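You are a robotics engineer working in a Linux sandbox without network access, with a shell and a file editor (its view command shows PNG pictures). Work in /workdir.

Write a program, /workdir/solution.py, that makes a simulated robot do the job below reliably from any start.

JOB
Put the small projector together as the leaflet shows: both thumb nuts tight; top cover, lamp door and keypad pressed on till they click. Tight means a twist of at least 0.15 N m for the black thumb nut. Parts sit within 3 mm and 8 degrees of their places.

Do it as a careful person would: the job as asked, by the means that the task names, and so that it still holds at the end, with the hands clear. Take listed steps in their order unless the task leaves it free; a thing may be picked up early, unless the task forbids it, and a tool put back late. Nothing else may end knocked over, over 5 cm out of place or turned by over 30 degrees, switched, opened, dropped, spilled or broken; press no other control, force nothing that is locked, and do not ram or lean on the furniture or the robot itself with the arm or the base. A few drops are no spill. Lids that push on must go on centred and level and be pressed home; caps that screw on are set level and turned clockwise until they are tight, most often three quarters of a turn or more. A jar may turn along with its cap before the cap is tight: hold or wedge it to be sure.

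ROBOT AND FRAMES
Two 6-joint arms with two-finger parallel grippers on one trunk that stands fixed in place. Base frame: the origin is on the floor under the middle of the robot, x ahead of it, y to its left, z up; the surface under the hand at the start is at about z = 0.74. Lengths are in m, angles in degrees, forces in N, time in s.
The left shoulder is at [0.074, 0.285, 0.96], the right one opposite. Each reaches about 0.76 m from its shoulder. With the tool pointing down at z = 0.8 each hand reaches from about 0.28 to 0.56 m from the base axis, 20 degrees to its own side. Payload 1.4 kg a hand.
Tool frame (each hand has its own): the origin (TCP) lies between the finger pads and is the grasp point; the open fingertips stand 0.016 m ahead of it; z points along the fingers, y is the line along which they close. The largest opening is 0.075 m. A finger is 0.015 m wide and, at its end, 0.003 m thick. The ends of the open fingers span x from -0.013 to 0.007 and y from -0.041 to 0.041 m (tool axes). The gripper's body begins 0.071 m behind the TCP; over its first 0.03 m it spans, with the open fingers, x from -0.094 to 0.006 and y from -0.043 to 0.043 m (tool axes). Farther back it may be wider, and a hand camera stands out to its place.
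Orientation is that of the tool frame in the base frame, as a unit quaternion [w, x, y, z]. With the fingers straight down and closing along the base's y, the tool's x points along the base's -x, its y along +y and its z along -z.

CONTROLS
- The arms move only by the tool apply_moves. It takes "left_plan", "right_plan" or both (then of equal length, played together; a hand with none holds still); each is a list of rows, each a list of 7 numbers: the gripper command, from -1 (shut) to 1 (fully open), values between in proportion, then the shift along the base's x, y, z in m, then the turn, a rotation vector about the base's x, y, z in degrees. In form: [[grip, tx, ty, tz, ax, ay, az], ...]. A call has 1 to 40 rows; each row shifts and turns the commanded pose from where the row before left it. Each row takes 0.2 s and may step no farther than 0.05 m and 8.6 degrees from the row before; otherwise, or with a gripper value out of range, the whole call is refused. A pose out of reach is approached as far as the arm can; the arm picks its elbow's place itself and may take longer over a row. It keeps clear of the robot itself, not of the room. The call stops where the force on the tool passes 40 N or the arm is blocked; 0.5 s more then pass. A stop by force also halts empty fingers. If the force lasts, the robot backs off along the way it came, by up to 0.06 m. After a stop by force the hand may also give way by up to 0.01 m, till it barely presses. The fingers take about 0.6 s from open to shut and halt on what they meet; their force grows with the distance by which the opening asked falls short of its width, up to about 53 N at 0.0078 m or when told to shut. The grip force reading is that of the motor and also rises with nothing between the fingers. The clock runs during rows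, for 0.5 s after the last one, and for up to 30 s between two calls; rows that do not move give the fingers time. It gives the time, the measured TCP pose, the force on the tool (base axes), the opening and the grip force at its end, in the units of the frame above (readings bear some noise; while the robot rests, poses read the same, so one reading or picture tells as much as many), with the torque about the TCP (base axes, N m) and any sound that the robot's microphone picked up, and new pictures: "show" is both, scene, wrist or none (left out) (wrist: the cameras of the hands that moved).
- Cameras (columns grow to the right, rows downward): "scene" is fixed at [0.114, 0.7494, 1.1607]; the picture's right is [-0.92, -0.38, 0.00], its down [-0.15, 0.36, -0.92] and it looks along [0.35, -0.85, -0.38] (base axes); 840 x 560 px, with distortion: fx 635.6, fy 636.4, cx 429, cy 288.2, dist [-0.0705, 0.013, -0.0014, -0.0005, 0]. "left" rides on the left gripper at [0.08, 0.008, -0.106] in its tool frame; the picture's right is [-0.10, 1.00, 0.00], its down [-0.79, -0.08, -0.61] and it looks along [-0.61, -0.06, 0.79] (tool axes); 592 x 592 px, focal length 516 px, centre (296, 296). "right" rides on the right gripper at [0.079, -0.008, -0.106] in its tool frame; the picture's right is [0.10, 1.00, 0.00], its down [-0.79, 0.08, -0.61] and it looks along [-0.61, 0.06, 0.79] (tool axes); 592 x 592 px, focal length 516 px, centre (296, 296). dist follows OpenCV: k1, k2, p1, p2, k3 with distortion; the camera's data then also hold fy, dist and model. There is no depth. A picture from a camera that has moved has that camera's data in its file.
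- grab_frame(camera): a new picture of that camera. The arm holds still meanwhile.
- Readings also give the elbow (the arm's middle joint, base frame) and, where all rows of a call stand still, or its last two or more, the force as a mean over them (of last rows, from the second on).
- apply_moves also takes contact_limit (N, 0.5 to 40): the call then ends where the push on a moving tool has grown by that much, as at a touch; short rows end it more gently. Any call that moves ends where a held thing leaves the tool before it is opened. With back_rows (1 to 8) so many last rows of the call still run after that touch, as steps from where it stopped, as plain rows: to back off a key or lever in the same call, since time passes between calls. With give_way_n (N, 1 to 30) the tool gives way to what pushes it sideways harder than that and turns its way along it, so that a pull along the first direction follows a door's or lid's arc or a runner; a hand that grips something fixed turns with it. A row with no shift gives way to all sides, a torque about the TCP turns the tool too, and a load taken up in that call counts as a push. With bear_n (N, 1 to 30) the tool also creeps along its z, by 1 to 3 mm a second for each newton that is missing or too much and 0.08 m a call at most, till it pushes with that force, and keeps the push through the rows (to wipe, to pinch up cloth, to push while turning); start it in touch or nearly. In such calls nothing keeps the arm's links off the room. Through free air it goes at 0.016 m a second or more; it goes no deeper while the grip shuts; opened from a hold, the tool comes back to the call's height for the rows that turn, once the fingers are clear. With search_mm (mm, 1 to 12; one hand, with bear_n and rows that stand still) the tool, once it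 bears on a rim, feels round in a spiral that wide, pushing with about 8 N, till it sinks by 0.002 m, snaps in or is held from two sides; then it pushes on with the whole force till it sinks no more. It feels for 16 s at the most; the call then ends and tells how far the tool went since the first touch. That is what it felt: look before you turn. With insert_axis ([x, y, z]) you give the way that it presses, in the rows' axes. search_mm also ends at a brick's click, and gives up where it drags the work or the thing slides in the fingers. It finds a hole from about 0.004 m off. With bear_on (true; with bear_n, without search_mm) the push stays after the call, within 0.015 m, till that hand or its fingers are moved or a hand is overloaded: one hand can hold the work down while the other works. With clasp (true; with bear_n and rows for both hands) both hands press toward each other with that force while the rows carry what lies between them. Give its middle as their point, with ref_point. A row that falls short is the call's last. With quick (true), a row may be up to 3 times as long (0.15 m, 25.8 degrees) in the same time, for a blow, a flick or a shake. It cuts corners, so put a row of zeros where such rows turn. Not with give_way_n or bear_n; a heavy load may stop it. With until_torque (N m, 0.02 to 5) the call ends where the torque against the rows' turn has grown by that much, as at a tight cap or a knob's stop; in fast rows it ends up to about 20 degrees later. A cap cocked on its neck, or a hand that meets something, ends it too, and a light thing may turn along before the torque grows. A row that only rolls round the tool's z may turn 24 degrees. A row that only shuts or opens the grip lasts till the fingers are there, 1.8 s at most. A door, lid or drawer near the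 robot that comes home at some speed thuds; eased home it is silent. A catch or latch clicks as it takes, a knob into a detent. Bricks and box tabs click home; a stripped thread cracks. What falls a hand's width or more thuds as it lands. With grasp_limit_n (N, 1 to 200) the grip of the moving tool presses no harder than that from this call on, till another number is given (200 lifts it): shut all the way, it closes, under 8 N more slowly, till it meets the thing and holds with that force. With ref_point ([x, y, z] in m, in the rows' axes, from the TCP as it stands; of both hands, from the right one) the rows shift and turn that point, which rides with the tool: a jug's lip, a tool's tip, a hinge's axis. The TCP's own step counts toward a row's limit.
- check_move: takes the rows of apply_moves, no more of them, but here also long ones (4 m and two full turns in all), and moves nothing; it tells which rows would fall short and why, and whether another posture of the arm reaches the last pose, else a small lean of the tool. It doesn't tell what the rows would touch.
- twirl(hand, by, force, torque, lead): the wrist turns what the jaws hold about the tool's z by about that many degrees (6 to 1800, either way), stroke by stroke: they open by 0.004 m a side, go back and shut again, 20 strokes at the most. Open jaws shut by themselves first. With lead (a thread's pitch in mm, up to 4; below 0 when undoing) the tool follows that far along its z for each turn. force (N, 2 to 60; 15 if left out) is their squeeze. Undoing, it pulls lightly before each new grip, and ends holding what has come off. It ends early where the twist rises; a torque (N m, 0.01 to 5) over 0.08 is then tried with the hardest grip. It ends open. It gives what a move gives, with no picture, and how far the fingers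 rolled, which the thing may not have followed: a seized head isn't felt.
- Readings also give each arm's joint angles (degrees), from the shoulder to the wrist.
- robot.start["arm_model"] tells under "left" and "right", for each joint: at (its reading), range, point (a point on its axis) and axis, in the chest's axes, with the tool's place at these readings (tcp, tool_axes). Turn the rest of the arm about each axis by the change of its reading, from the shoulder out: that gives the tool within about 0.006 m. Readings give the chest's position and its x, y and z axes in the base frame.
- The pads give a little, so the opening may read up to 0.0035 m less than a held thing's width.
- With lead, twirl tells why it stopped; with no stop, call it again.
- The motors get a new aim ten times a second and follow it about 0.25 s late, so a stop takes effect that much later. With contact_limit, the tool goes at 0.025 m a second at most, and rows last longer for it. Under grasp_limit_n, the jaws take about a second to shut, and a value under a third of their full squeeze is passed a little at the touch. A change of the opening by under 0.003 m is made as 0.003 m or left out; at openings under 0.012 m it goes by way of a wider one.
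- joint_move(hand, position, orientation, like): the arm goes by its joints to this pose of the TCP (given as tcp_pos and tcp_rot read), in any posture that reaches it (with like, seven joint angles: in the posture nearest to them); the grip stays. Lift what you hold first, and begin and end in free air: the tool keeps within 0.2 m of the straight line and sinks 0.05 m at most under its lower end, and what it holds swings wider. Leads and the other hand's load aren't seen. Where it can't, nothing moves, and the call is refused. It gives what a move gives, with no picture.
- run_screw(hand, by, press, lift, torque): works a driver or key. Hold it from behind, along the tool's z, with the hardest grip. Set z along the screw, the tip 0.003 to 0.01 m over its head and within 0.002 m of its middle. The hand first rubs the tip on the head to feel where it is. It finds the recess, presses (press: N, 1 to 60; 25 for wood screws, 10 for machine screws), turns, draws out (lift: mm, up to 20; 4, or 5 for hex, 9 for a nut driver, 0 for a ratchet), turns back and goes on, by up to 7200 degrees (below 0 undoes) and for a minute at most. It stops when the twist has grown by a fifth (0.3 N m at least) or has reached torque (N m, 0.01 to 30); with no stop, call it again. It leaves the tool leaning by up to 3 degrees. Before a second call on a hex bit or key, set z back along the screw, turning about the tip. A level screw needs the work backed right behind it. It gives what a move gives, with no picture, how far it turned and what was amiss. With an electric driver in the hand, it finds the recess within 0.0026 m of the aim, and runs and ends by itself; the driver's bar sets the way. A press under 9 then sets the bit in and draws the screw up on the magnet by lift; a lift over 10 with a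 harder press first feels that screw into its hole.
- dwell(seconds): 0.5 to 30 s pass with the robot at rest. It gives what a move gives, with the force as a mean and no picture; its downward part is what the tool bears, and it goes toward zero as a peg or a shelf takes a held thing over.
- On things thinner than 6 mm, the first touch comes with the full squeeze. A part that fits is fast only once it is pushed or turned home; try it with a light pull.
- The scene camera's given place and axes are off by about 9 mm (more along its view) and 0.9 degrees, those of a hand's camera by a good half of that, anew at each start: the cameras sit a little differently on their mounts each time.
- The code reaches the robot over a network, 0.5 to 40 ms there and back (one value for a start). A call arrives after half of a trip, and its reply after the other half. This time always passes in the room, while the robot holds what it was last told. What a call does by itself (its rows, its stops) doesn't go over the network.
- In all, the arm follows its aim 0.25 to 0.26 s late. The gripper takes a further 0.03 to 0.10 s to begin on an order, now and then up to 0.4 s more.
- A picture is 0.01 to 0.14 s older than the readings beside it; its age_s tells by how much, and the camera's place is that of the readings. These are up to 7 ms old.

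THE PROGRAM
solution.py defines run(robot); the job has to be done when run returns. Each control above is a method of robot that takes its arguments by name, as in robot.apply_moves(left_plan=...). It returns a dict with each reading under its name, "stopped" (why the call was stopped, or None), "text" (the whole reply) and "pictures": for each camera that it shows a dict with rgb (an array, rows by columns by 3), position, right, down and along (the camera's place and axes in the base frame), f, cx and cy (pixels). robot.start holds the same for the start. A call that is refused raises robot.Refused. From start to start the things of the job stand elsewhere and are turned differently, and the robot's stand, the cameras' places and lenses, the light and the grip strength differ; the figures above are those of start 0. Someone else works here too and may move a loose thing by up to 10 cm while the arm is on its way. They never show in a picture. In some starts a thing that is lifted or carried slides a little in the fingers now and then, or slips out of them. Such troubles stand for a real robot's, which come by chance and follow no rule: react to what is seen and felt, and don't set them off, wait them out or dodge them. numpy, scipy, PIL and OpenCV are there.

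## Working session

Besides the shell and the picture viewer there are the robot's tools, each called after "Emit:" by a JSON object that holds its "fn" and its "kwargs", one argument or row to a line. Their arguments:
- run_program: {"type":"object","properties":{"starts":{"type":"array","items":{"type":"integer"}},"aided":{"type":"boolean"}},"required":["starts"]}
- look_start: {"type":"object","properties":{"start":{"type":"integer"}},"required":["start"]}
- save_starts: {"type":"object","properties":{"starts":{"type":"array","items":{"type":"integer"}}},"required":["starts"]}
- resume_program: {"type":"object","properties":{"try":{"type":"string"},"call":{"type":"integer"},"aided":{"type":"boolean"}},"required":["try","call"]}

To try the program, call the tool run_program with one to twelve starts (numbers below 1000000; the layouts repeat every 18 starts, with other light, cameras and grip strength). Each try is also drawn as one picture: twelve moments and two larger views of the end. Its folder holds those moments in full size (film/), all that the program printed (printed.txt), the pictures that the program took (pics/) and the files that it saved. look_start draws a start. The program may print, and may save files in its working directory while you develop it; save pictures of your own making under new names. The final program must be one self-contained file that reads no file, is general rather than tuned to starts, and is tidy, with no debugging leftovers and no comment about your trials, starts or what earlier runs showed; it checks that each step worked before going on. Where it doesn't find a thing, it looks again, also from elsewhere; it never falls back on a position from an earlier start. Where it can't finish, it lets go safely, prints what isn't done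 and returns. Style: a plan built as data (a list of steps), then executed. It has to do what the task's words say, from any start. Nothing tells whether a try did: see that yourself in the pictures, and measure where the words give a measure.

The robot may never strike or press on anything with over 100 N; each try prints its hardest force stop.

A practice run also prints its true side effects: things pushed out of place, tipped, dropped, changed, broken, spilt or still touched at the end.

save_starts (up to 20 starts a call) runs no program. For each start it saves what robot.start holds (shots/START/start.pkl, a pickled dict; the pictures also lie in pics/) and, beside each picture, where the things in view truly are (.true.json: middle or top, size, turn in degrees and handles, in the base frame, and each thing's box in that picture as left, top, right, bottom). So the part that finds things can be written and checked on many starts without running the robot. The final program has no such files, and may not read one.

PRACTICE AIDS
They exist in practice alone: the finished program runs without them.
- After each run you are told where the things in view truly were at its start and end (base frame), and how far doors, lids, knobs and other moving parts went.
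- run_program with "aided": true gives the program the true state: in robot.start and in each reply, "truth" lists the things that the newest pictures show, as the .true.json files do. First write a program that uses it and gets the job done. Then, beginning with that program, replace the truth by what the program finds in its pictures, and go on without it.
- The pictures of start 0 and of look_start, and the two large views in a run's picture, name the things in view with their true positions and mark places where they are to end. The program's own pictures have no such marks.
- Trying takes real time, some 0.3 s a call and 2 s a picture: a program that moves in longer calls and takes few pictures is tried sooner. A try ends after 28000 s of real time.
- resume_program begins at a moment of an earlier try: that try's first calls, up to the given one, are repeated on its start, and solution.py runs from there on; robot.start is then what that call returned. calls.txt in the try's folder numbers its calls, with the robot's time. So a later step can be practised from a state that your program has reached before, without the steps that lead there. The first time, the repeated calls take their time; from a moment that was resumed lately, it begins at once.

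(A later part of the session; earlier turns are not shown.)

```bash
cd /workdir; cat src/j_job.py
```

```text
# ---------------------------------------------------------------- the job

SQUEEZE = {"case": 50, "cover": 50, "keypad": 45, "door": 45}
ON_BENCH = np.array([1, 1, 0.2, 0.2, 0.2, 1])
LET_GO = np.array([1.2, 1.2, 2, 2, 2, 1.5])
STIFF, TIGHT, PITCH = 0.12, 0.25, 0.0008
OFFSETS = [(0, 0), (0, 0), (1.1, 0), (-1.1, 0), (0, 1), (0, -1), (2, 0), (-2, 0)]
CLICKING = ("cover", "keypad", "door")
SEATED = np.array([0.3, 0.3, 0.3, 0.3, 0.3, 0.6])


class Job(Scout):
    """What the robot can do with the things on its bench."""

    def __init__(self, robot):
        super().__init__(robot)
        self.shunned, self.case_goal = [], None

    # ---- handling

    def pick(self, arm, thing, grip, start):
        """Takes a thing, whose pose the grip sees as start, and lifts it."""
        self.use(arm)
        self.world.put_turned(thing, min(copies(thing.sort, thing.T), key=lambda T: gap_between(T, start)[1]))
        goal = lambda: thing.T @ grip.G
        arm.grip = FULL_OPENING
        arm.travel(arm.above(goal(), FULL_OPENING, 0.016))
        self.world.loosen(thing, ON_BENCH * (1, 1, 0, 0, 0, 1))
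        if not self.see(arm, thing):
            self.shunned.append(goal())
            raise Lost(thing)
        spare = grip.clearance(arm.relief(thing), thing.T)
        if not spare or not np.isfinite(strain(arm, goal())):
            raise Trouble(f"no room to grip the {thing.kind.title}")
        arm.grip = grip.opening(max(TIGHT_ROOM, (TIGHT_ROOM + spare / 1000) / 2))
        reach = carry(thing.T, thing.shape.corners)[:, 2].max() - carry(goal(), FINGERTIP)[2]
        arm.settle(raised(goal(), min(reach, 0.016) + 0.008), 1.0, 4)
        arm.descend(goal())
        arm.set_grip(0.0, grasp_limit_n=SQUEEZE.get(thing.sort, 30))
        if abs(arm.opening - grip.width + 0.0008) > min(0.004, grip.width * 0.6):
            self.shunned.append(goal())
            raise Lost(thing)
        moved = inv(arm.T) @ thing.T @ grip.G
        between = pose((moved[0, 3], 0, moved[2, 3]), ry(turn_of(moved)[1]))
        self.world.put(thing, arm.T @ between @ inv(grip.G), (1.2, 0.5, 1.2, 0.6, 0.8, 0.6), arm.eye)
        arm.held, arm.hold, thing.fitted = thing, grip, False
        arm.go(arm.above(arm.T, spare=0.012 + 0.016 * (thing.sort in LARGE)), pace=0.4)

    def check_hold(self, arm):
        if arm.opening < 0.0012:
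            raise Lost(arm.held)

    def holding(self, thing):
        return next((arm for arm in self.arms.values() if arm.held is thing), None)

    def let_go(self, arm, T, spreads, host=None):
        """Opens as far as there is room, rises, and looks at the thing, which is taken to be at T."""
        thing, grip = arm.held, Grip(inv(arm.held.local), arm.opening + 0.0005)
        spare = grip.clearance(arm.relief(), T)
        arm.set_grip(grip.opening(TIGHT_ROOM + max(0, spare - 2) / 2000))
        self.world.put(thing, T, spreads, host)
        arm.held = None
        self.withdraw(arm)
        return self.see(arm, thing)

    def withdraw(self, arm):
        """Straight up out of the work, and only then wide open."""
        arm.go(arm.above(arm.T, FULL_OPENING, 0.012), pace=0.4)
        arm.set_grip(FULL_OPENING)

    def set_down(self, arm, T):
        thing = arm.held
        goal = lambda height: raised(T, height) @ inv(thing.local)
        arm.travel(arm.above(goal(0), spare=0.02))
        self.check_hold(arm)
        self.see(arm)
        self.check_spot(thing, T, [self.view])
        arm.settle(goal(0.012), 3.0, 3)
        arm.descend(goal(-0.0005), 0.1)
        if arm.miss(goal(0))[2] < -6:
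            self.bench.block(self.bench.covered([(thing.shape, T)]))
            raise Trouble(f"the {thing.kind.title} does not come down to the bench")
        at, thing.hops = thing.T, thing.hops + 1
        if not self.let_go(arm, flat(*at[:2, 3], BENCH, yaw_of(at)), ON_BENCH * (2, 2, 1, 1, 1, 2)):
            raise Lost(thing)

    def put_away(self, arm):
        """Sets what an arm holds on a free spot nearby."""
        thing = arm.held
        self.use(arm)
        room = self.bench.room(scene_of(self.world.known(thing)))
        spots, margins = spots_for(thing.sort, room, self.bench)
        costs = bench_cost(arm, spots @ inv(thing.local)) + 5 * np.linalg.norm(spots[..., :3, 3] - arm.T[:3, 3], axis=-1)
        costs += np.where(margins > 0.008, 0.05 / np.maximum(margins, 0.008), np.inf)
        if not np.isfinite(costs.min(initial=np.inf)):
            raise Trouble(f"there is no room for the {thing.kind.title}")
        self.set_down(arm, spots[np.unravel_index(costs.argmin(), costs.shape)])

    def lower(self, arm, at):
        """Lets the held part down till it bears lightly on whatever is under it."""
        seat = SEATS[arm.held.name]
        arm.move([arm.aim_for(at(seat.entry)), arm.aim_for(at(max(seat.depth, seat.entry - 0.005)), 3)], pace=0.08)

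    def lift_off(self, arm, at):
        arm.go(raised(arm.T, 0.007 + max(0.0, (at(SEATS[arm.held.name].entry) - arm.T)[2, 3])), pace=0.1)
        self.check_hold(arm)
        self.see(arm)

    def feel_rim(self, arm, goal, S):
        """Sets the held part on the rim beside its place; returns the height that the arm reads there."""
        thing, seat = arm.held, SEATS[arm.held.name]
        beside = lambda height: goal(height) @ flat(0, 0.0045, 0)
        arm.settle(beside(seat.entry + 0.005), 1.0, 2)
        self.lower(arm, beside)
        level = arm.read[2, 3]
        self.world.touches(thing, self.world[seat.host], raised(S, seat.entry - 0.0007), 4.5)
        self.lift_off(arm, goal)
        return level

    def stir(self, arm, T, radius):
        """Bears lightly on a rim and moves in a widening spiral, so that what is held can drop in."""
        turns = np.arange(1, 25) / 8
        path = [shifted(T, rz(360 * t)[:, 0] * radius * (1 + t) / 4) for t in turns] + [T]
        arm.move([arm.aim_for(P, 2.5) for P in path] + [arm.aim_for(T, 3)], pace=0.2)

    def feel_in(self, arm, goal, S, rim):
        """Lowers the held part past the rim that guides it, which is felt or only seen; if it stays on it, learns from that."""
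        thing, world = arm.held, self.world
        seat, host = SEATS[thing.name], world[SEATS[thing.name].host]

        def is_in():
            sunk = (goal(seat.entry) - arm.T)[2, 3] > 0.0032 if rim is None else rim - arm.read[2, 3] > 0.0016
            return sunk and length((goal(0) - arm.T)[:2, 3]) < 0.0045

        self.lower(arm, goal)
        if not is_in():
            self.stir(arm, goal(max(seat.depth, seat.entry - 0.005)), 0.006)
        if is_in() or thing.sort == "cover":
            return True
        world.flex(arm.eye)
        world.loosen(world["case"], ON_BENCH * (1, 1, 0, 0, 0, 0.5))
        self.see(arm, thing, host)
        world.touches(thing, host, raised(S, seat.entry), 2.5)
        return False

    def peek(self, arm, T):
        """A pose beside T from which the camera sees as much as it can of the case past what is held."""
        view, case = copy.copy(self.view), self.world["case"]

        def seen(P):
            view.camera, view.fingers = P @ inv(arm.eye.fingers), [(view.mask, P)]
            return Outline(view, case.shape, case.T, [(arm.held.shape, P @ arm.held.local)]).trust.sum()

        beside = [arm.above(shifted(T, rz(angle)[:, 0] * far)) for angle in range(0, 360, 30) for far in (0.03, 0.06)]
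        return max([T] + [P for P in beside if strain(arm, P) < 4], key=seen)

    def line_up(self, arm, S):
        """Brings the held part over its place; returns the tool's pose as a function of the part's height."""
        thing = arm.held
        seat = SEATS[thing.name]
        host, case = self.world[seat.host], self.world["case"]
        goal = lambda height: raised(host.T @ S, height) @ inv(thing.local)
        over = arm.above(goal(seat.entry), spare=0.014)
        arm.travel(self.peek(arm, over) if thing.sort == "cover" else over)
        self.check_hold(arm)
        self.world.loosen(case, ON_BENCH * (0.5, 0.5, 0, 0, 0, 0.3))
        if not self.see(arm, host):
            raise Lost(case)
        if thing.sort == "cover":
            arm.go(over, pace=0.4)
        arm.settle(goal(seat.entry + 0.006), 0.9, 3)
        self.see(arm)
        return goal

    def insert(self, arm, S):
        """Puts the held part into its place, which is S on its host, and lets go."""
        thing, world = arm.held, self.world
        seat = SEATS[thing.name]
        host, goal = world[seat.host], self.line_up(arm, S)
        rim = self.feel_rim(arm, goal, S) if seat.shallow else None
        arm.heard = ""
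        for offset in OFFSETS:
            aside = lambda height: goal(height) @ flat(*np.r_[offset, 0] / 1000)
            arm.settle(aside(seat.entry + 0.004), 0.35, 7)
            if self.feel_in(arm, aside, S, rim):
                break
            self.lift_off(arm, goal)
        else:
            raise Trouble(f"the {thing.kind.title} does not go in")
        if not seat.shallow and thing.sort != "cover":
            arm.move([arm.aim_for(aside(seat.depth), 3)], pace=0.1)
        if thing.sort == "nut":
            G = inv(thing.local)
            at = lambda angle: raised(host.T @ S @ flat(0, 0, 0, -angle), seat.depth) @ G
            S = S @ flat(0, 0, 0, -self.stroke(arm, at, swing_of(arm, at(0))[1])[0])
            goal = lambda height: raised(host.T @ S, height) @ G
        arm.go(goal(max(seat.depth, (arm.T - goal(0))[2, 3])))
        world.loosen(world["case"], ON_BENCH * (1, 1, 0, 0, 0, 0.5))
        rest, catches = raised(S, seat.depth * seat.shallow), thing.sort in CLICKING
        if not self.let_go(arm, host.T @ rest, LET_GO * (1 + (thing.sort == "cover")), host):
            raise Lost(thing)
        thing.fast = catches and arm.clicked
        thing.fitted = thing.fast or self.is_seated(thing, rest)
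        if thing.fitted and not catches:
            world.put(thing, host.T @ rest, SEATED, host)
            world["case"].facing = 2.0
            world["case"].shape = Shape(case_solids(min(12, sum(t.fitted for t in world.known()))))

    def stroke(self, arm, at, span):
        """Turns a nut clockwise, bearing down so that the case stays put; tells how far, and whether it was stopped."""
        path = [arm.aim_for(at(angle), 6) for angle in np.linspace(0, span, int(span / 14) + 2)]
        stopped = arm.play([0.0] + path, pace=2, until_torque=STIFF, grasp_limit_n=30) is not None
        if abs(arm.opening - 0.0215) > 0.003:
            raise Trouble("the fingers lost the thumb nut")
        return wrap(yaw_of(at(0) @ inv(arm.T)) - 120) + 120, stopped

    def snug_up(self, arm, at, angles, idle):
        """Turns on in small steps with a firm grip; tells whether the twist came to be as much above idle as is due."""
        arm.set_grip(0.0, grasp_limit_n=38)
        for angle in angles:
            arm.move([arm.aim_for(at(angle), 8)])
            if arm.torque > idle + TIGHT:
                return True
        return False

    def is_seated(self, thing, rest):
        """Whether a part is seen in its place; one that is yet to be pressed home need only be near it."""
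        middle, leeway = flat(*thing.kind.middle), 2 if thing.sort == "cover" else 1.5 if thing.sort in CLICKING else 1
        off = min((twist(thing.local @ middle, S @ middle) for S in copies(thing.sort, rest)), key=lambda off: abs(off[5]))
        return (length(off[:2]) < 2 * leeway and off[2] < 2 * leeway ** 2 and length(off[3:5]) < 3 + leeway
                and (abs(off[5]) < 4 or thing.kind.symmetry == ROUND))

    def recover(self, lost=None):
        """After trouble: rises with what is held, or lets go of what is not, so that the work can go on."""
        arm = self.working
        if arm is not None and arm.held is not None and (arm.opening < 0.0012 or arm.grip > 0):
            lost, arm.held = arm.held, None
        if lost is not None:
            lost.forget()
        if arm is None:
            return
        if arm.held is not None:
            arm.go(arm.above(arm.T, spare=0.015), pace=0.3)
            return
        if arm.grip == 0:
            arm.set_grip(max(0.0125, arm.opening + 2 * TIGHT_ROOM))
        self.withdraw(arm)

    # ---- the steps of the plan

    def hop(self, thing, goals, final, reserved=()):
        """Takes a thing up and sets it on a free spot, or holds it for a goal; returns the arm and that goal."""
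        for arm in self.arms.values():
            if arm.held not in (None, thing):
                self.put_away(arm)
        self.find(thing)
        arm = self.holding(thing)
        if arm is None:
            route = Route(self, thing, goals(), final, reserved)
            arm, grip, start, _ = route.first_grip(self.shunned)
            if arm is None:
                raise Trouble(f"no grip reaches the {thing.kind.title}")
            T = route.destination(arm, grip)[0]
            if thing.sort in LARGE and T is not None and T[2, 3] < BENCH + 0.001:
                self.check_spot(thing, T)
            self.pick(arm, thing, grip, start)
        self.use(arm)
        self.check_hold(arm)
        self.see(arm)
        distance, angle = gap_between(arm.hold.G, inv(thing.local))
        grip = arm.hold if distance < 0.003 + 0.004 * (thing.sort in LARGE) and angle < 5 else Grip(inv(thing.local), arm.hold.width)
        T, is_goal, _ = Route(self, thing, goals(), final, reserved).destination(arm, grip)
        if T is None:
            self.put_away(arm)
        elif not is_goal:
            self.set_down(arm, T)
        return arm, T if is_goal else None

    def place_case(self):
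        """One move toward a place of the case where the hands can work in it; tells whether it is there."""
        case = self.world["case"]
        self.find(case)
        if self.case_goal is None:
            self.case_goal = best_case_place(self)
            if gap_between(self.case_goal, case.T)[0] < 1e-6:
                return True
        T = self.case_goal
        for thing in self.world.known(case):
            if thing.name in SEATS and thing.sort != "cover" and (self.holding(thing) or in_the_way(thing, T, 0.015)):
                self.hop(thing, lambda: copies(thing.sort, T @ SEATS[thing.name].in_case),
                         lambda arm, tools: seat_cost(arm, thing.sort, tools), seated_scene(T, thing.name))
                return False
        self.case_goal = None
        arm, goal = self.hop(case, lambda: T[None], bench_cost)
        if goal is None:
            self.case_goal = T
        else:
            self.set_down(arm, goal)
        return False

    def fit(self, name):
        """One move of a part toward its place; tells whether it is there."""
        thing, seat = self.world[name], SEATS[name]
        host = self.world[seat.host]
        self.find(self.world["case"])
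        arm, goal = self.hop(thing, lambda: copies(thing.sort, host.T @ seat.S),
                             lambda arm, tools: seat_cost(arm, thing.sort, tools))
        if goal is not None:
            self.insert(arm, min(copies(thing.sort, seat.S), key=lambda S: gap_between(host.T @ S, goal)[1]))
        return thing.fitted

    def press(self, name):
        """Presses a part home with the shut fingertips; tells whether it has clicked."""
        thing, seat = self.world[name], SEATS[name]
        if not (thing.fitted and thing.known or self.fit(name)):
            return False
        grips = [upright_grip((0, 0, thing.shape.high[2] * 1000), yaw, tilt, 0, 0) for yaw in YAWS for tilt in (0, 10, 20, 30)]
        _, arm, G = min(((strain(arm, thing.T @ grip.G) + (tilt_of(grip.G) / 15) ** 2 + 0.5 * (arm is not self.working), arm, grip.G)
                         for arm in self.arms.values() for grip in grips), key=lambda option: option[0])
        self.use(arm)
        arm.travel(arm.above(thing.T @ G, spare=0.03))
        if not self.see(arm, thing):
            raise Lost(thing if self.see(arm, thing.parent) else self.world["case"])
        arm.grip = 0.0
        arm.settle(raised(thing.T @ G, 0.008), 1.5, 2)
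        arm.heard = "snap" * thing.fast
        arm.push(thing.T @ G)
        self.withdraw(arm)
        thing.fitted = thing.fast = arm.clicked
        self.world.loosen(self.world["case"], ON_BENCH * (1.5, 1.5, 0, 0, 0, 1))
        if thing.fast:
            self.world.put(thing, thing.parent.T @ seat.S, SEATED, thing.parent)
        else:
            self.world.loosen(thing, LET_GO)
        self.see(arm, thing)
        return thing.fast

    def tighten(self, name):
        """Runs a thumb nut down its stud, stroke by stroke, and tightens it; tells whether it is tight."""
        nut, case, seat = self.world[name], self.world["case"], SEATS[name]
        if not (nut.fitted and case.known or self.fit(name)):
            return False
        G, options = upright_grip(GRIPS["nut"][0][:3], 0, 0, 0, 0).G, []
        for arm in self.arms.values():
            for S in copies("nut", seat.S)[::2]:
                first, last = swing_of(arm, case.T @ S @ G)
                options.append((last - first + 40 * (arm is self.working), arm, S @ flat(0, 0, 0, -first), last - first))
        _, arm, S, span = max(options, key=lambda option: option[0])
        if span < 30:
            raise Trouble("no hand can turn at the stud")
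        at = lambda angle: raised(case.T @ S @ flat(0, 0, 0, -angle), (nut.local - S)[2, 3]) @ G
        self.use(arm)
        arm.grip, idle = 0.04, [0.08]
        arm.travel(arm.above(at(0)))
        for _ in range(int(3400 / span) + 2):
            self.world.loosen(case, ON_BENCH * (1.5, 1.5, 0, 0, 0, 1))
            if not self.see(arm, case):
                raise Lost(case)
            arm.settle(at(0), 1.8, 3)
            angle, stopped = self.stroke(arm, at, span)
            if stopped or arm.torque > np.median(idle) + STIFF:
                nut.fast = self.snug_up(arm, at, np.arange(angle + 1, min(angle + 30, span + 10), 2), np.median(idle))
            else:
                idle.append(arm.torque)
            nut.local[2, 3] = max(seat.S[2, 3], nut.local[2, 3] - PITCH * angle / 360 - nut.fast)
            arm.move([arm.aim_for(at(wrap(yaw_of(at(0) @ inv(arm.T)) - 120) + 120)), 0.04])
            if nut.fast:
                self.withdraw(arm)
                return True
            arm.move([arm.aim_for(raised(at(back), 0.003)) for back in np.linspace(angle, 0, int(angle / 22) + 2)], pace=3)
        raise Trouble("the thumb nut does not get tight")

    def stand_clear(self):
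        """Sets down whatever is still held and takes both hands away from the work."""
        for arm in self.arms.values():
            if arm.held is not None:
                self.put_away(arm)
        if self.working is not None:
            self.park(self.working)
        return True
```

```bash
cd /workdir; cat src/i_scout.py src/k_run.py
```

```text
# ---------------------------------------------------------------- looking

NUDGED = np.array([5, 5, 0, 0, 0, 6])
IN_HAND = np.array([0.6, 0.3, 0.6, 0.4, 0.8, 0.4])
SLID = np.array([5, 0.5, 5, 2, 9, 2])


def overlap(*pair):
    """Whether two things would take up the same room."""
    small, large = sorted(pair, key=lambda thing: length(thing.kind.size))
    points = carry(inv(large.T) @ small.T, small.kind.middle + (box_points(small.shape, 0.01) - small.kind.middle) * 0.7)
    inside = np.all((points > large.shape.low - (0, 0, 0.02)) & (points < large.shape.high), 1)
    return inside.any() and (large.sort != "holder" or small.sort in LARGE)


def first_guess(kind):
    """Spreads of the pose of a thing that has just been found; a small one may stand on the holder."""
    return (40, 40, 0.2, 0.2, 0.2, 12) if kind in LARGE else (40, 40, 5, 3.5, 3.5, 12)


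class Scout:
    """The robot at its bench: what it knows of it, and how it finds out more."""

    def __init__(self, robot):
        start = robot.start
        self.world = Map({hand: inv(tool_pose(start, hand)) @ camera_pose(start["pictures"][hand]) for hand in SIDES})
        self.arms = {hand: Arm(robot, hand, self.world) for hand in SIDES}
        self.bench = Bench(scene_view(start["pictures"]["scene"]))
        self.robot, self.working, self.lookouts = robot, None, {}

    def park(self, arm):
        arm.travel(pose((0.3, 0.55 * arm.side, 0.96), tool_turn(40 * arm.side)), 0.93)

    def use(self, arm):
        """Gives the room over the bench to one arm."""
        if self.working not in (None, arm):
            self.park(self.working)
        self.working = arm

    def in_sight(self, arm):
        return sorted(self.world.in_sight(self.view), key=lambda thing: (thing is not arm.held, -length(thing.kind.size)))

    def see(self, arm, *wanted):
        """Takes a picture and learns from all that it shows; tells whether the wanted things are in it.

        Where something is amiss it looks a second time, and then forgets the things that have gone."""
        world = self.world
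        for _ in range(2):
            self.view, seen, gone = view, _, _ = arm.look(), set(), []
            for thing in self.in_sight(arm):
                if thing is arm.held:
                    world.loosen(thing, IN_HAND)
                fit = world.observe(view, thing)
                if not fit.good and (thing in wanted or thing is arm.held or world.has_gone(view, thing, fit)):
                    fit = world.observe(view, thing, SLID if thing is arm.held else NUDGED)
                if fit.good:
                    seen.add(thing)
                elif world.has_gone(view, thing, fit):
                    gone.append(thing)
            if seen.issuperset(wanted) and not gone:
                break
            arm.rest()
        for thing in gone:
            thing.forget()
        return seen.issuperset(wanted)

    def confirm(self, arm, confirmed):
        """Adds to a set the things that the last picture shows just where they are taken to be."""
        world, view = self.world, self.view
        for thing in self.in_sight(arm):
            if thing not in confirmed and thing.known and world.is_sharp(view, thing):
                fit = world.match(view, thing)
                if fit.count >= 30 and fit.surprise < 35 and fit.share >= (0.72 if thing.merit else 0.5):
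                    world.learn(view, thing, fit)
                    confirmed.add(thing)
                elif world.has_gone(view, thing, fit):
                    thing.forget()

    def try_out(self, model, T, others):
        """Fits a supposed thing to the last picture; returns it with its merit, which is zero for a poor fit."""
        thing = self.world.trial(model, self.world.resting(model.sort, T), first_guess(model.sort))
        fit = self.world.match(self.view, thing, T, others=scene_of(others))
        if fit.count >= 40 and fit.share > 0.68 and fit.surprise < 25:
            agreed, without, shown = resemblance(self.view, thing.shape, fit.T, scene_of(others))
            free = stands_free(self.view, thing.shape, fit.T, scene_of(t for t in others if t.sort != "holder"))
            merit = fit.share * agreed * fit.count ** 0.2 * min(1.0, free / 0.75)
            merit *= 1.4 if any(gap_between(fit.T, slot)[0] < 0.004 for slot in self.slots_for(model.sort)) else 1.0
            thing.merit = merit * (merit > 1.05 and agreed > without + 0.1 and shown > (0.35 if thing.sort in LARGE else 0.6))
        thing.local = fit.T
        return thing

    def slots_for(self, kind):
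        """The poses at which the holder, whichever way round it stands, would have a part of this kind."""
        holder = self.world["holder"]
        if kind not in SLOTS or holder not in self.world.in_sight(self.view):
            return []
        return [holder.T @ flat(0, way * SLOTS[kind] / 1000, FLOOR / 1000) for way in BOTH]

    def candidates(self, finder, model):
        """Poses at which the last picture may show a thing."""
        seen = [T for stance in range(len(stances(model.sort))) for _, T in finder.sightings(model.sort, model.looks, stance)]
        return seen + self.slots_for(model.sort)

    def adopt(self, found, confirmed):
        """Enters a find into the map, as a known thing or in place of weaker claims; returns a set of what it is."""
        world, view = self.world, self.view
        twins = [t for t in world.loose() if t.sort == found.sort]
        turns = (found.T, found.T @ HALF_TURN) if found.sort in TWO_FACED else copies(found.sort, found.T)
        for thing in (t for t in twins if t.known and t not in confirmed):
            fit = world.match(view, thing, min(turns, key=lambda T: gap_between(T, thing.T)[1]))
            if fit.surprise < 35 and fit.share > 0.6:
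                break
        else:
            rivals = [t for t in world.loose() if t.known and overlap(found, t)]
            thing = min(twins, key=lambda t: (t not in rivals, t.merit), default=None)
            if thing is None or any(t.merit * (1.5 if t in confirmed else 1) >= found.merit for t in rivals + [thing]):
                return set()
            for other in rivals + [thing]:
                other.forget()
            world.put(thing, world.resting(found.sort, found.T), first_guess(found.sort))
            thing.grounded = found.sort in LARGE
            fit = world.match(view, thing, found.T)
        world.learn(view, thing, fit)
        thing.merit = max(thing.merit, found.merit)
        return {thing}

    def scan(self, arm):
        """Takes a picture and enters into the map whatever it shows; returns the things that it is taken to show."""
        world, confirmed = self.world, set()
        self.view = view = arm.look()
        self.confirm(arm, confirmed)
        settled = {t for t in world.known(*confirmed)
                   if t.parent is not None or t.sightings > 1 and t.merit > 1.5 and world.is_sharp(view, t)}
        models = {t.sort: t for t in world.loose() if t not in settled and not (t in confirmed and t.merit > 1.5)}
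        sure = confirmed | settled.intersection(world.in_sight(view))
        hidden = view.hidden | view.cover(scene_of(t for t in sure if t.sort != "holder"), 2)
        pixels = np.indices(view.size[::-1])[::-1].reshape(2, -1).T
        on_bench = self.bench.possible[self.bench.cells(view.on_level(pixels, BENCH + 0.02))] > 0
        finder = Finder(view, hidden, on_bench.reshape(hidden.shape))
        for large in (True, False):
            before = view.camera
            found = [self.try_out(model, T, sure) for model in models.values()
                     if (model.sort in LARGE) == large for T in self.candidates(finder, model)]
            for thing in sorted((thing for thing in found if thing.merit), key=lambda thing: -thing.merit):
                thing = self.try_out(thing, view.camera @ inv(before) @ thing.T, sure)
                if thing.merit:
                    sure = {t for t in sure | self.adopt(thing, sure | settled) if t.known}
        confirmed |= sure - settled
        self.confirm(arm, confirmed)
        return [thing for thing in confirmed | sure if thing.known]

    def missing(self):
        return [thing for thing in self.world.loose() if not thing.certain]

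    def search(self, interest, done):
        """Looks wherever there is most of interest, till the gain that is left says it is done; returns the views."""
        bench, views = self.bench, []
        interest = (interest * bench.possible)[bench.COARSE].ravel()
        costs = {arm: spots.costs.copy() for arm, spots in self.lookouts.items() if arm.held is None or arm.held.sort not in LARGE}
        for _ in range(32):
            puzzling = [thing for thing in self.missing() if thing.known]
            options = [(*self.lookouts[arm].best(arm.T, interest, puzzling, costs[arm]), arm) for arm in costs]
            index, gain, arm = max(options, key=lambda option: option[1] * (1.0 if option[2] is self.working else 0.45))
            if done(gain):
                break
            self.use(arm)
            arm.travel(self.lookouts[arm].poses[index], 0.92)
            costs[arm][index] += 10
            shown = scene_of(thing for thing in self.scan(arm) if thing.certain and thing.sort != "holder")
            odd = bench.as_shown(self.view, self.view.hidden | (self.view.bare > 0.5) | self.view.cover(shown, 10))[0]
            odd = cv2.dilate(cv2.morphologyEx(odd, cv2.MORPH_OPEN, disc(1)), disc(5))[bench.COARSE].ravel()
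            interest = interest * (1 - np.where(odd, 0.6, 0.95) * self.lookouts[arm].shown_from(arm.T))
            views.append(self.view.without_colours())
        self.ground_all()
        return views

    def ground_all(self):
        for thing in self.world.known():
            if not thing.grounded and self.world["holder"].known:
                self.world.ground(thing)
                thing.grounded = True

    def chart(self, views):
        """Notes where these views show the bare bench, and where the leaflet stands."""
        scene = scene_of(self.world.known())
        for view in views:
            view.camera = view.eye.camera(view.read)
            self.bench.note(view, scene)
        self.bench.votes += self.bench.covered(scene)
        self.world.put(self.world["leaflet"], self.bench.leaflet_pose(scene), np.zeros(6))

    def survey(self):
        """Gets to know the hands, the bench and all that is on it."""
        for arm in self.arms.values():
            self.park(arm)
        for arm in self.arms.values():
            self.lookouts[arm] = Lookouts(arm, arm.find_fingers(), self.bench.places)
        self.chart(self.search(self.bench.promise, lambda gain: gain < 12 and not self.missing()))
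        return True

    def find(self, wanted):
        """Looks for a thing and for any other that has gone: first about where they were, and then all over the bench."""
        for _ in range(8):
            due = [thing for thing in self.missing() if thing.searches < (3 if thing is wanted and not thing.known else 1)]
            if not due:
                break
            thing = min(due, key=lambda thing: thing is wanted)
            thing.searches += 1
            if thing.sort == "case":
                thing.looks = Shape(self.world.whole(thing))
            near = np.zeros(self.bench.SIZE) if thing.last is None else np.sum((self.bench.points - thing.last[:2]) ** 2, -1)
            self.search(np.exp(-near / 0.09 ** 2) + 0.02, lambda gain: thing.certain)
        if not wanted.known:
            raise Impossible(f"the {wanted.kind.title} is nowhere to be seen")

    def check_spot(self, thing, T, views=None):
        """Makes sure that the bench is bare where a thing is to stand, in these views or in new ones."""
        spot = self.bench.covered([(thing.shape, T)])
        views = views or self.search(spot, lambda gain: gain < 2)
        if not self.bench.is_free(spot, views, scene_of(self.world.known())):
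            raise Trouble(f"something is in the way of the {thing.kind.title}")


# ---------------------------------------------------------------- the plan

Step = collections.namedtuple("Step", "words action parts")
ATTEMPTS = 20

PLAN = [
    Step("find all the parts", Job.survey, ()),
    Step("set the bottom case where the hands can work in it", Job.place_case, ()),
    Step("fit the colour wheel", Job.fit, ("wheel",)),
    Step("fit the optical unit", Job.fit, ("optics",)),
    Step("fit the exhaust fan", Job.fit, ("fan",)),
    Step("fit the lamp", Job.fit, ("lamp",)),
    Step("fit the blower", Job.fit, ("blower",)),
    Step("fit the ballast card", Job.fit, ("ballast",)),
    Step("fit the mains board", Job.fit, ("mains",)),
    Step("fit the filter", Job.fit, ("filter",)),
    Step("fit the loudspeaker", Job.fit, ("speaker",)),
    Step("put on the first spacer", Job.fit, ("spacer 1",)),
    Step("put on the second spacer", Job.fit, ("spacer 2",)),
    Step("put on the video board", Job.fit, ("video",)),
    Step("put on the first thumb nut", Job.fit, ("nut 1",)),
    Step("tighten the first thumb nut", Job.tighten, ("nut 1",)),
    Step("put on the second thumb nut", Job.fit, ("nut 2",)),
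    Step("tighten the second thumb nut", Job.tighten, ("nut 2",)),
    Step("put on the top cover", Job.fit, ("cover",)),
    Step("press the top cover home", Job.press, ("cover",)),
    Step("put in the keypad", Job.fit, ("keypad",)),
    Step("press the keypad home", Job.press, ("keypad",)),
    Step("put on the lamp door", Job.fit, ("door",)),
    Step("press the lamp door home", Job.press, ("door",)),
]
LAST_STEP = Step("take the hands clear", Job.stand_clear, ())


def carry_out(job, step):
    """Works at a step till it is seen to be done; returns why it is not, if so."""
    job.shunned, why, trouble = [], "it did not come right", None
    for _ in range(ATTEMPTS):
        try:
            if trouble is not None:
                job.recover(getattr(trouble, "thing", None))
            trouble = None
            if step.action(job, *step.parts):
                return None
        except (Trouble, job.robot.Refused) as error:
            why, trouble = str(error), error
        except Impossible as error:
            return str(error)
    return why


def run(robot):
    job = Job(robot)
    for index, step in enumerate(PLAN):
        why = carry_out(job, step)
        if why:
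            print(f"Could not {step.words}: {why}. Neither this nor the {len(PLAN) - index - 1} steps after it are done.")
            break
    else:
        print("The projector is put together.")
    why = carry_out(job, LAST_STEP)
    if why:
        print(f"Could not {LAST_STEP.words}: {why}.")
```

```bash
cd /workdir; cat src/c_parts.py src/f_room.py
```

```text
# ---------------------------------------------- the parts and the gripper (mm)

BOTH = (1, -1)
BLACK, WHITE, FINGER_GREY = (36, 38, 41), (208, 214, 222), (62, 63, 68)
CASE_GREY, HOLDER_GREY = (172, 175, 182), (168, 172, 175)
FEET, FLOOR, BOSS, RIM, POST_TOP, STUD_TOP = 5.0, 8.0, 14.0, 23.8, 31.0, 48.0
BOARD_LEVEL, NUT_LEVEL, COVER_HEIGHT = 38.0, 39.6, 43.0
STUDS = [(-31, 36), (72, 36)]
WALLS = [(105, (72, 75)), ((-105, 14), (-75, -72)), ((56, 105), (-75, -72)), ((-105, -102), 75), ((102, 105), 75)]

# bay: middle, half size of the label, its colour, half size of the part, height of the brackets
BAYS = {
    "wheel": ((-8, -28), (5.5, 16), (55, 58, 60), (4, 22), 12),
    "optics": ((35, -28), (22, 8), (112, 114, 118), (28, 23), 5),
    "fan": ((-88, -30), (8, 19), (50, 52, 54), (7.5, 25), 12),
    "lamp": ((-46, -34), (17, 8), (215, 115, 70), (23, 23), 5),
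    "blower": ((-66, 28), (17, 8), (70, 92, 158), (23, 23), 5),
    "ballast": ((-60, 63), (22, 4), (135, 55, 55), (28, 2.5), 12),
    "mains": ((20, 36), (34, 8), (165, 137, 75), (40, 25), 5),
    "filter": ((88, -28), (6.5, 19), (215, 218, 214), (5, 25), 12),
    "speaker": ((90, 36), (7.5, 12), (95, 77, 62), (6, 18), 12),
}
SLOTS = {"fan": -84, "speaker": -42, "wheel": 0, "ballast": 42, "filter": 84}


def brackets(middle, half, span, colour, trust):
    """Four corner brackets round a part; those of a slim part join into two clips."""
    (x, y), a, b = middle, half[0] + 0.45, half[1] + 0.45
    leg_x, leg_y = (a, 4) if a < 10 else (4, b) if b < 10 else (7, 7)
    solids = []
    for s in BOTH:
        for t in BOTH:
            solids += [box((x + s * a, x + s * (a + 2.9)), (y + t * (b - leg_y), y + t * (b + 2.9)), span, colour, 0.6, trust),
                       box((x + s * (a - leg_x), x + s * (a + 2.9)), (y + t * b, y + t * (b + 2.9)), span, colour, 0.6, trust)]
    return solids


def case_solids(parts=0):
    """The case; its floor gets less light the more parts it holds."""
    dim, wall = lambda colour: np.multiply(colour, 1 - 0.05 * parts), (FEET + 1, RIM)
    solids = [box(105, 75, (FEET, FLOOR - 0.1), CASE_GREY, trust=0), box(102, 72, (FEET + 1, FLOOR), dim(CASE_GREY), trust=0)]
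    solids += [box(x, y, wall, CASE_GREY, 0.5) for x, y in WALLS]
    solids += [box((s * 95, s * 102), (t * 65, t * 72), (FEET + 1, POST_TOP), CASE_GREY, 1.4, 0.5) for s in BOTH for t in BOTH]
    for (x, y), (a, b), colour, half, height in BAYS.values():
        solids.append(box((x - a, x + a), (y - b, y + b), (FLOOR, FLOOR + 0.1), dim(colour)))
        solids += brackets((x, y), half, (FLOOR, FLOOR + height), dim(CASE_GREY) * 0.93, 0.7 - 0.03 * parts)
    for stud in STUDS:
        solids += [rod(stud, 4.2, (FLOOR, BOSS), dim(CASE_GREY), trust=0.3),
                   rod(stud, 2.4, (FLOOR, STUD_TOP), (190, 192, 195), bevel=0.8, trust=0.3, n=10)]
    return solids


def cover_solids():
    top = (COVER_HEIGHT - 3, COVER_HEIGHT)
    strips = [(104.6, (-74.6, -58)), ((-104.6, -72), (-58, -10)), ((-20, 104.6), (-58, -10)), (104.6, (-10, 22)),
              ((-104.6, 8), (22, 48)), ((52, 104.6), (22, 48)), (104.6, (48, 74.6))]
    return ([box(x, y, top, WHITE) for x, y in strips] + [box(x, y, (0, top[0]), WHITE, 0.3) for x, y in WALLS]
            + [box((14, 56), (-75, -72), (24, top[0]), WHITE, 0.3)])


def holder_solids():
    solids = [box(38, 105, (2.7, FLOOR), HOLDER_GREY, 0.5)]
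    for name, y in SLOTS.items():
        solids += brackets((0, y), sorted(BAYS[name][3], reverse=True), (FLOOR, 16), HOLDER_GREY, 0.3)
    return solids


def leaflet_solids():
    """The leaflet leans back on its stand by 30 degrees."""
    return [Solid(*(rectangle((z * 0.577, z * 0.577 + 5), 220, z) for z in (low, low + 26)), (235, 235, 235), trust=0)
            for low in range(0, 260, 26)]


def wheel_solids():
    solids = [box(22, 4, (0, 46), BLACK, 0.4), rod((0, 25), 6, 4.2, (185, 188, 188), 1, trust=0.4)]
    for k, colour in enumerate([(95, 95, 195), (80, 160, 100), (190, 95, 95)] * 2):
        arc = np.radians(60 * k + np.arange(0, 61, 15))
        for s in BOTH:
            sector = [(0, 25), *np.c_[-s * 17 * np.cos(arc), 25 + 17 * np.sin(arc)]]
            solids.append(prism(sector, (s * 3.5, s * 4.1), colour, 1, trust=0.4))
    return solids


def optics_solids():
    solids = [box(28, 23, (0, 34), (116, 122, 130), 0.6), box(20, (-2.7, 21.3), (34, 43), (110, 116, 121), trust=0.2)]
    solids += [rod((0, 19), radius, span, colour, 1, bevel) for radius, span, colour, bevel in (
        (13, (-23, -35), BLACK, 0), (15, (-35, -44.5), (50, 54, 58), 0), (16.4, (-44.5, -60.4), (54, 58, 63), 1))]
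    return solids + [rod((s * 22, -16), 2.8, (34, 35), (165, 170, 175), trust=0.2, n=10) for s in BOTH]


def mains_solids():
    solids = [box(40, 25, (0, 2), (135, 115, 72), 0.2), box(13.7, 5.3, (2, 22.5), (48, 50, 48), 0.3),
              box(10.8, 13, (2, 21.3), (165, 148, 62), 1.8, 0.5)]
    for s in BOTH:
        solids += [rod((s * 27, s * 11), 6.7, (2, 20), (58, 66, 100), bevel=0.5),
                   rod((s * 27, s * 11), 5.7, (19, 20.1), (155, 166, 175), trust=0.5),
                   box((s * 19, s * 35), (-s * 7, -s * 17), (2, 16.8), (120, 124, 126), trust=0.3)]
    return solids


def video_solids():
    solids = [box(60, 22, (0, 1.6), (60, 112, 78), 0.1), box(12, 11.7, (1.6, 16), (24, 27, 27))]
    for s in BOTH:
        solids += [box((s * 18.5, s * 31.5), (s * 3.5, s * 16.5), (1.6, 4), (40, 43, 43)),
                   box((s * 18, s * 36), (-s * 12, -s * 18), (1.6, 7), (185, 190, 172), 0.4, 0.3),
                   rod((s * 51.5, 0), 2.8, (1, 1.65), (50, 72, 90), trust=0.3)]
    return solids


def keypad_solids():
    solids = [box(24.5, 15.5, (4.7, 11), (38, 41, 46), 1.4), box(21.5, 12.5, (0, 4.7), (12, 16, 22)),
              rod((0, 0), 5, (10, 12), (48, 88, 160))]
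    return solids + [box((s * 11, s * 21), (t * 3, t * 11), (10, 12), (122, 128, 138), 0.1) for s in BOTH for t in BOTH]


class Kind:
    """A kind of thing: its title, its model, and how many turns about z leave it looking the same."""

    def __init__(self, title, solids, symmetry):
        self.title, self.shape, self.symmetry = title, Shape(solids, 0.8 if len(solids) < 12 else 1.2), symmetry
        self.size = self.shape.high - self.shape.low
        self.middle = (self.shape.high + self.shape.low) / 2


ROUND = 24
KINDS = {
    "case": Kind("bottom case", case_solids(), 1),
    "cover": Kind("top cover", cover_solids(), 1),
    "holder": Kind("module holder", holder_solids(), 1),
    "leaflet": Kind("leaflet", leaflet_solids(), 1),
    "wheel": Kind("colour wheel", wheel_solids(), 2),
    "optics": Kind("optical unit", optics_solids(), 1),
    "fan": Kind("exhaust fan", [box(25, 7.5, (0, 50), (30, 33, 37), 0.4),
                                rod((0, 25), 8, (0, -7.6), (165, 175, 180), 1, trust=0.1)], 1),
    "lamp": Kind("lamp", [box(23, 23, (0, 35), BLACK, 0.4), box(4, 17, (35, 48), (145, 76, 46), 1),
                          rod((0, 18.6), 14.4, 23.3, (103, 150, 200), 0), box(15, 23.3, (9, 29), (108, 116, 120), trust=0)], 2),
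    "ballast": Kind("ballast card", [box(28, 2.5, (0, 36), (128, 60, 60), 0.4), box(4.2, 6, (9, 32), (145, 150, 162), 0.5, 0.5)]
                    + [box((s * 6.5, s * 20), 6.1, (8.4, 28), (150, 125, 58), 0.6) for s in BOTH], 2),
    "blower": Kind("blower", [box(23, 23, (0, 15.8), (57, 79, 128), 0.5), rod((0, 0), 19, (15, 16), (64, 69, 75)),
                              rod((0, 0), 9.1, (15, 17), (180, 188, 195))], 4),
    "mains": Kind("mains board", mains_solids(), 2),
    "filter": Kind("filter", [box(25, 5, (0, 42), WHITE, 0.4), box(20.7, 5.1, (4, 37.8), (140, 143, 135))], 2),
    "speaker": Kind("loudspeaker", [box(18, 6, (0, 30), (84, 73, 70), 0.5), rod((0, 15.5), 12.1, 6.2, BLACK, 1)], 2),
    "spacer": Kind("spacer", [rod((0, 0), 6, (0, 24), (210, 218, 222)), rod((0, 0), 2.85, (23, 24.05), (113, 115, 115))], ROUND),
    "video": Kind("video board", video_solids(), 2),
    "nut": Kind("thumb nut", [rod((0, 0), 11.4, (8.4, 18), (36, 39, 43)), rod((0, 0), 7.4, (0, 8.4), (12, 15, 19)),
                              rod((0, 0), 2.6, (17, 18.05), (7, 7, 8))], ROUND),
    "keypad": Kind("keypad", keypad_solids(), 2),
    "door": Kind("lamp door", [box(28.5, 26.5, (6, 8.2), (150, 156, 166), 0.35), box(15.2, 3.4, (8.2, 19), (150, 156, 166), 1, 0.5),
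                               box(25.5, 23.5, (0, 6), (50, 58, 68), trust=0.3)], 2),
}


class Seat:
    """A part's place: what takes it, its pose there, and from what height (mm) on it is guided."""

    def __init__(self, host, spot, z, yaw, entry, depth=0.0):
        self.host, self.S = host, flat(spot[0] / 1000, spot[1] / 1000, z / 1000, yaw)
        self.entry, self.depth, self.shallow = entry / 1000, depth / 1000, entry - depth < 4.5 or host == "cover"
        self.in_case = raised(self.S, RIM / 1000 * (host == "cover"))


SEATS = {name: Seat("case", bay[0], FLOOR, 90 * (bay[3][0] < 10), bay[4]) for name, bay in BAYS.items()}
SEATS.update({f"spacer {k}": Seat("case", stud, BOSS, 0, STUD_TOP - BOSS, 12) for k, stud in enumerate(STUDS, 1)})
SEATS["video"] = Seat("case", np.mean(STUDS, 0), BOARD_LEVEL, 0, STUD_TOP - BOARD_LEVEL)
SEATS.update({f"nut {k}": Seat("case", stud, NUT_LEVEL, 0, STUD_TOP - NUT_LEVEL, 5.6) for k, stud in enumerate(STUDS, 1)})
SEATS["cover"] = Seat("case", (0, 0), RIM, 0, POST_TOP - RIM)
SEATS["keypad"] = Seat("cover", (30, 35), COVER_HEIGHT - 4.7, 0, 4.7)
SEATS["door"] = Seat("cover", (-46, -34), COVER_HEIGHT - 6, 0, 6)

# z, x from, x to, and the y of a finger's inner and outer side beyond half the opening
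FINGER_SECTIONS = [(16, -5, 7, 0, 2.5), (0, -18.7, 7.4, 0.5, 5.3), (-12.5, -29.4, 7.7, 0.9, 7.4),
                   (-30, -44, 8.1, 2, 14.1), (-45.6, -64, 8.5, 3, 20.1), (-64.4, -97, 9, 4.2, 26)]


def gripper_shape(opening, margin=0.0):
    """The fingers and their rail in the tool's frame; with a margin they only serve to hide things."""
    half = opening * 500
    solids = [box((-100, 17), 70, (-80, -68), FINGER_GREY, trust=0)]
    for s in BOTH:
        rings = [rectangle((x0 - margin, x1 + margin), (s * (half + y0 - margin), s * (half + y1 + margin)), z + margin)
                 for z, x0, x1, y0, y1 in FINGER_SECTIONS]
        solids += [Solid(rings[k], rings[k + 1], FINGER_GREY, trust=float(k < 3 and not margin)) for k in range(5)]
    return Shape(solids, 0.6)


# ------------------------------------------------------------ room for the hand

FULL_OPENING = 0.075
MARGINS = (1, 2, 3, 4, 6, 9)
SQUEEZE_COST = {0: np.inf, 1: 7.0, 2: 2.2, 3: 0.9, 4: 0.4, 6: 0.15, 9: 0.0}
CAMERA_SPOT = np.array([0.082, 0.0, -0.109])


def hand_points():
    """Points on the fingers (y as of a shut hand) and on the rail and the camera, with room to spare."""
    sections = np.array(FINGER_SECTIONS)[::-1]
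    finger = []
    for z in [*np.arange(16, -30, -3.0), *np.arange(-32, -65, -6.0)]:
        x0, x1, y0, y1 = (np.interp(z, sections[:, 0], column) for column in sections[:, 1:].T)
        step = 3.0 if z > -30 else 6.0
        finger += [(x, y1, z) for x in np.linspace(x0, x1, int((x1 - x0) / step) + 2)]
        finger += [(x, y, z) for x in (x0, x1) for y in np.linspace(y0, y1, int((y1 - y0) / step) + 2)[:-1]]
    rail = [(x, y, z) for x in range(-102, 23, 8) for y in range(-72, 73, 8) for z in (-56, -90) if z == -56 or x > 10]
    ball = np.mgrid[-3:4, -3:4, -3:4].reshape(3, -1).T
    ball = ball[np.abs(ball).max(1) == 3]
    camera = ball / np.linalg.norm(ball, axis=1)[:, None] * 21 + CAMERA_SPOT * 1000
    return np.array(finger) / 1000, np.vstack([rail, camera]) / 1000


FINGER_POINTS, BODY_POINTS = hand_points()


def gripper_points(opening):
    finger = FINGER_POINTS + (0, opening / 2, 0)
    return np.vstack([finger, finger * (1, -1, 1), BODY_POINTS])


def box_points(shape, step=0.02):
    """Points throughout the box round a shape."""
    lines = [np.linspace(a, b, int((b - a) / step) + 2) for a, b in zip(shape.low, shape.high)]
    return np.stack(np.meshgrid(*lines), -1).reshape(-1, 3)


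class Relief:
    """The heights of a scene in cells of 1 mm, widened by each of the margins and, for travel, by more."""

    def __init__(self, scene, ground=BENCH):
        tops = []
        for shape, T in scene:
            tops += np.split(carry(T, shape.corners), shape.starts[1:])
        everything = np.vstack(tops + [[(0.4, 0, 0)]] * (not tops))[:, :2]
        self.corner = everything.min(0) - 0.03
        self.size = np.ceil((everything.max(0) + 0.03 - self.corner) * 1000).astype(int)
        heights = np.full(self.size[::-1], ground, np.float32)
        for top in sorted(tops, key=lambda top: top[:, 2].max()):
            outline = cv2.convexHull(np.rint((top[:, :2] - self.corner) * 16000).astype(np.int32))
            cv2.fillConvexPoly(heights, outline, float(top[:, 2].max()), shift=4)
        self.layers = []
        for margin in range(1, MARGINS[-1] + 1):
            if margin in MARGINS:
                self.layers.append(heights)
            heights = cv2.dilate(heights, cv2.getStructuringElement(cv2.MORPH_CROSS if margin % 2 else cv2.MORPH_RECT, (3, 3)))
        self.wide, self.top = cv2.dilate(heights, np.ones((25, 25), np.uint8)), float(heights.max())

    def cells(self, points):
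        x, y = np.clip(np.rint((points[:, :2] - self.corner) * 1000).astype(int), 0, self.size - 1).T
        return y, x

    def clearance(self, points):
        """About how many mm the points keep from the scene, also while they rise straight up."""
        points = points[points[:, 2] < self.top + 0.003]
        cells, passed = self.cells(points), 0
        for margin, layer in zip(MARGINS, self.layers):
            if np.any(points[:, 2] < layer[cells] + min(margin, 6) * 0.00025):
                break
            passed = margin
        return passed

    def rise(self, points):
        """How far the points must rise to be above all that is near them."""
        return float(np.max(self.wide[self.cells(points)] - points[:, 2]))


def scene_view(picture):
    K = np.array([[picture["f"], 0, picture["cx"]], [0, picture.get("fy", picture["f"]), picture["cy"]], [0, 0, 1]])
    plain = K.copy()
    plain[1, 1] = picture["f"]
    rgb = cv2.undistort(np.asarray(picture["rgb"]), K, np.asarray(picture.get("dist", np.zeros(5)), float), None, plain)
    return View({**picture, "rgb": rgb}, camera_pose(picture))


class Bench:
    """A grid that tells where the bench may be, where things may stand on it, and where it is bare."""

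    CELL, CORNER, SIZE = 0.004, np.array([0.16, -0.72]), (200, 360)
    COARSE = np.s_[3:180:6, 15:-15:6]

    def __init__(self, overview):
        self.points = self.CORNER + np.moveaxis(np.indices(self.SIZE), 0, -1) * self.CELL
        self.ground = np.dstack([self.points, np.full(self.SIZE, BENCH)]).reshape(-1, 3)
        self.places = self.ground.reshape(*self.SIZE, 3)[self.COARSE].reshape(-1, 3) + (0, 0, 0.01)
        self.votes = np.zeros((2, *self.SIZE))
        shown, bare = self.as_shown(overview, np.zeros(overview.size[::-1], bool))
        _, parts, stats, _ = cv2.connectedComponentsWithStats(cv2.morphologyEx(bare, cv2.MORPH_OPEN, disc(2)))
        top = cv2.findNonZero((parts == 1 + stats[1:, 4].argmax()).astype(np.uint8))
        self.top = cv2.fillConvexPoly(np.zeros(self.SIZE, np.uint8), cv2.boxPoints(cv2.minAreaRect(top)).astype(np.int32), 1)
        taken = cv2.morphologyEx(cv2.erode(self.top, disc(3)) & shown & (1 - bare), cv2.MORPH_OPEN, disc(1))
        first_row = top[..., 1].min()
        self.top[first_row:] |= 1 - shown[first_row:]
        self.possible = cv2.dilate(self.top, disc(10))
        self.possible[0] = 0
        self.promise = np.maximum(cv2.dilate(taken, disc(6)), 0.2 * cv2.dilate(self.top, disc(4)))

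    def as_shown(self, view, hidden):
        """The cells that a view shows, and those that it shows bare."""
        seen = carry(inv(view.camera), self.ground)
        pixels = view.pixels(seen)
        column, row = np.clip(np.rint(pixels), 0, np.array(view.size) - 1).astype(int).T
        shown = view.inside(pixels, 3) & (seen[:, 2] > 0.05) & ~hidden[row, column]
        return np.array([shown, shown & (view.bare[row, column] > 0.5)], np.uint8).reshape(2, *self.SIZE)

    def note(self, view, scene):
        self.votes += self.as_shown(view, view.hidden | view.cover(scene, 8))

    def is_free(self, spot, views, scene):
        """Whether the views show nothing but the scene on these cells; notes what else they show."""
        odd = np.zeros(self.SIZE, np.uint8)
        for view in views:
            shown, bare = self.as_shown(view, view.hidden | view.cover(scene, 10))
            odd |= cv2.morphologyEx(shown - bare, cv2.MORPH_OPEN, disc(1)) & spot
        if odd.sum() > 10:
            self.block(cv2.dilate(odd, disc(4)))
        return odd.sum() <= 10

    def block(self, cells):
        self.votes[0] += 50 * cells

    def cells(self, points):
        index = np.clip(np.rint((points[..., :2] - self.CORNER) / self.CELL).astype(int), 0, np.array(self.SIZE) - 1)
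        return index[..., 0], index[..., 1]

    def covered(self, scene):
        grid = np.zeros(self.SIZE, np.uint8)
        for shape, T in scene:
            x, y = self.cells(carry(T, shape.corners))
            cv2.fillConvexPoly(grid, cv2.convexHull(np.c_[y, x].astype(np.int32)), 1)
        return grid

    def leaflet_pose(self, scene):
        """The leaflet's foot is where a wide stretch that is not bare begins behind the things."""
        taken = np.sign(self.votes[0] - 2 * self.votes[1]) * cv2.erode(self.top, disc(8))
        taken = np.where(self.covered(scene), -1, taken).astype(np.float32)
        offsets, best = np.moveaxis(np.mgrid[-35:36, -65:66], 0, -1) * self.CELL, []
        for yaw in range(-15, 16, 3):
            x, y = np.moveaxis(offsets @ rz(yaw)[:2, :2], -1, 0)
            pattern = (np.abs(y) < 0.22) * (x > -0.02) * (x < 0.06) * np.sign(x)
            scores = cv2.filter2D(taken, -1, pattern.astype(np.float32), borderType=cv2.BORDER_CONSTANT)
            scores[self.points[..., 0] < 0.5] = -np.inf
            best.append((scores.max(), flat(*self.points.reshape(-1, 2)[scores.argmax()], BENCH, yaw)))
        return max(best, key=lambda item: item[0])[1]

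    def room(self, scene=()):
        """For each cell, how far it is from the bench's edge and from these things."""
        bare = (self.votes[1] > 0.55 * self.votes[0]).astype(np.uint8)
        bare = np.where(self.votes[0] > 0, cv2.morphologyEx(bare, cv2.MORPH_CLOSE, disc(1)), cv2.morphologyEx(bare, cv2.MORPH_CLOSE, disc(12)))
        return cv2.distanceTransform(np.pad(bare & (1 - self.covered(scene)), 1), cv2.DIST_L2, 5)[1:-1, 1:-1] * self.CELL
```

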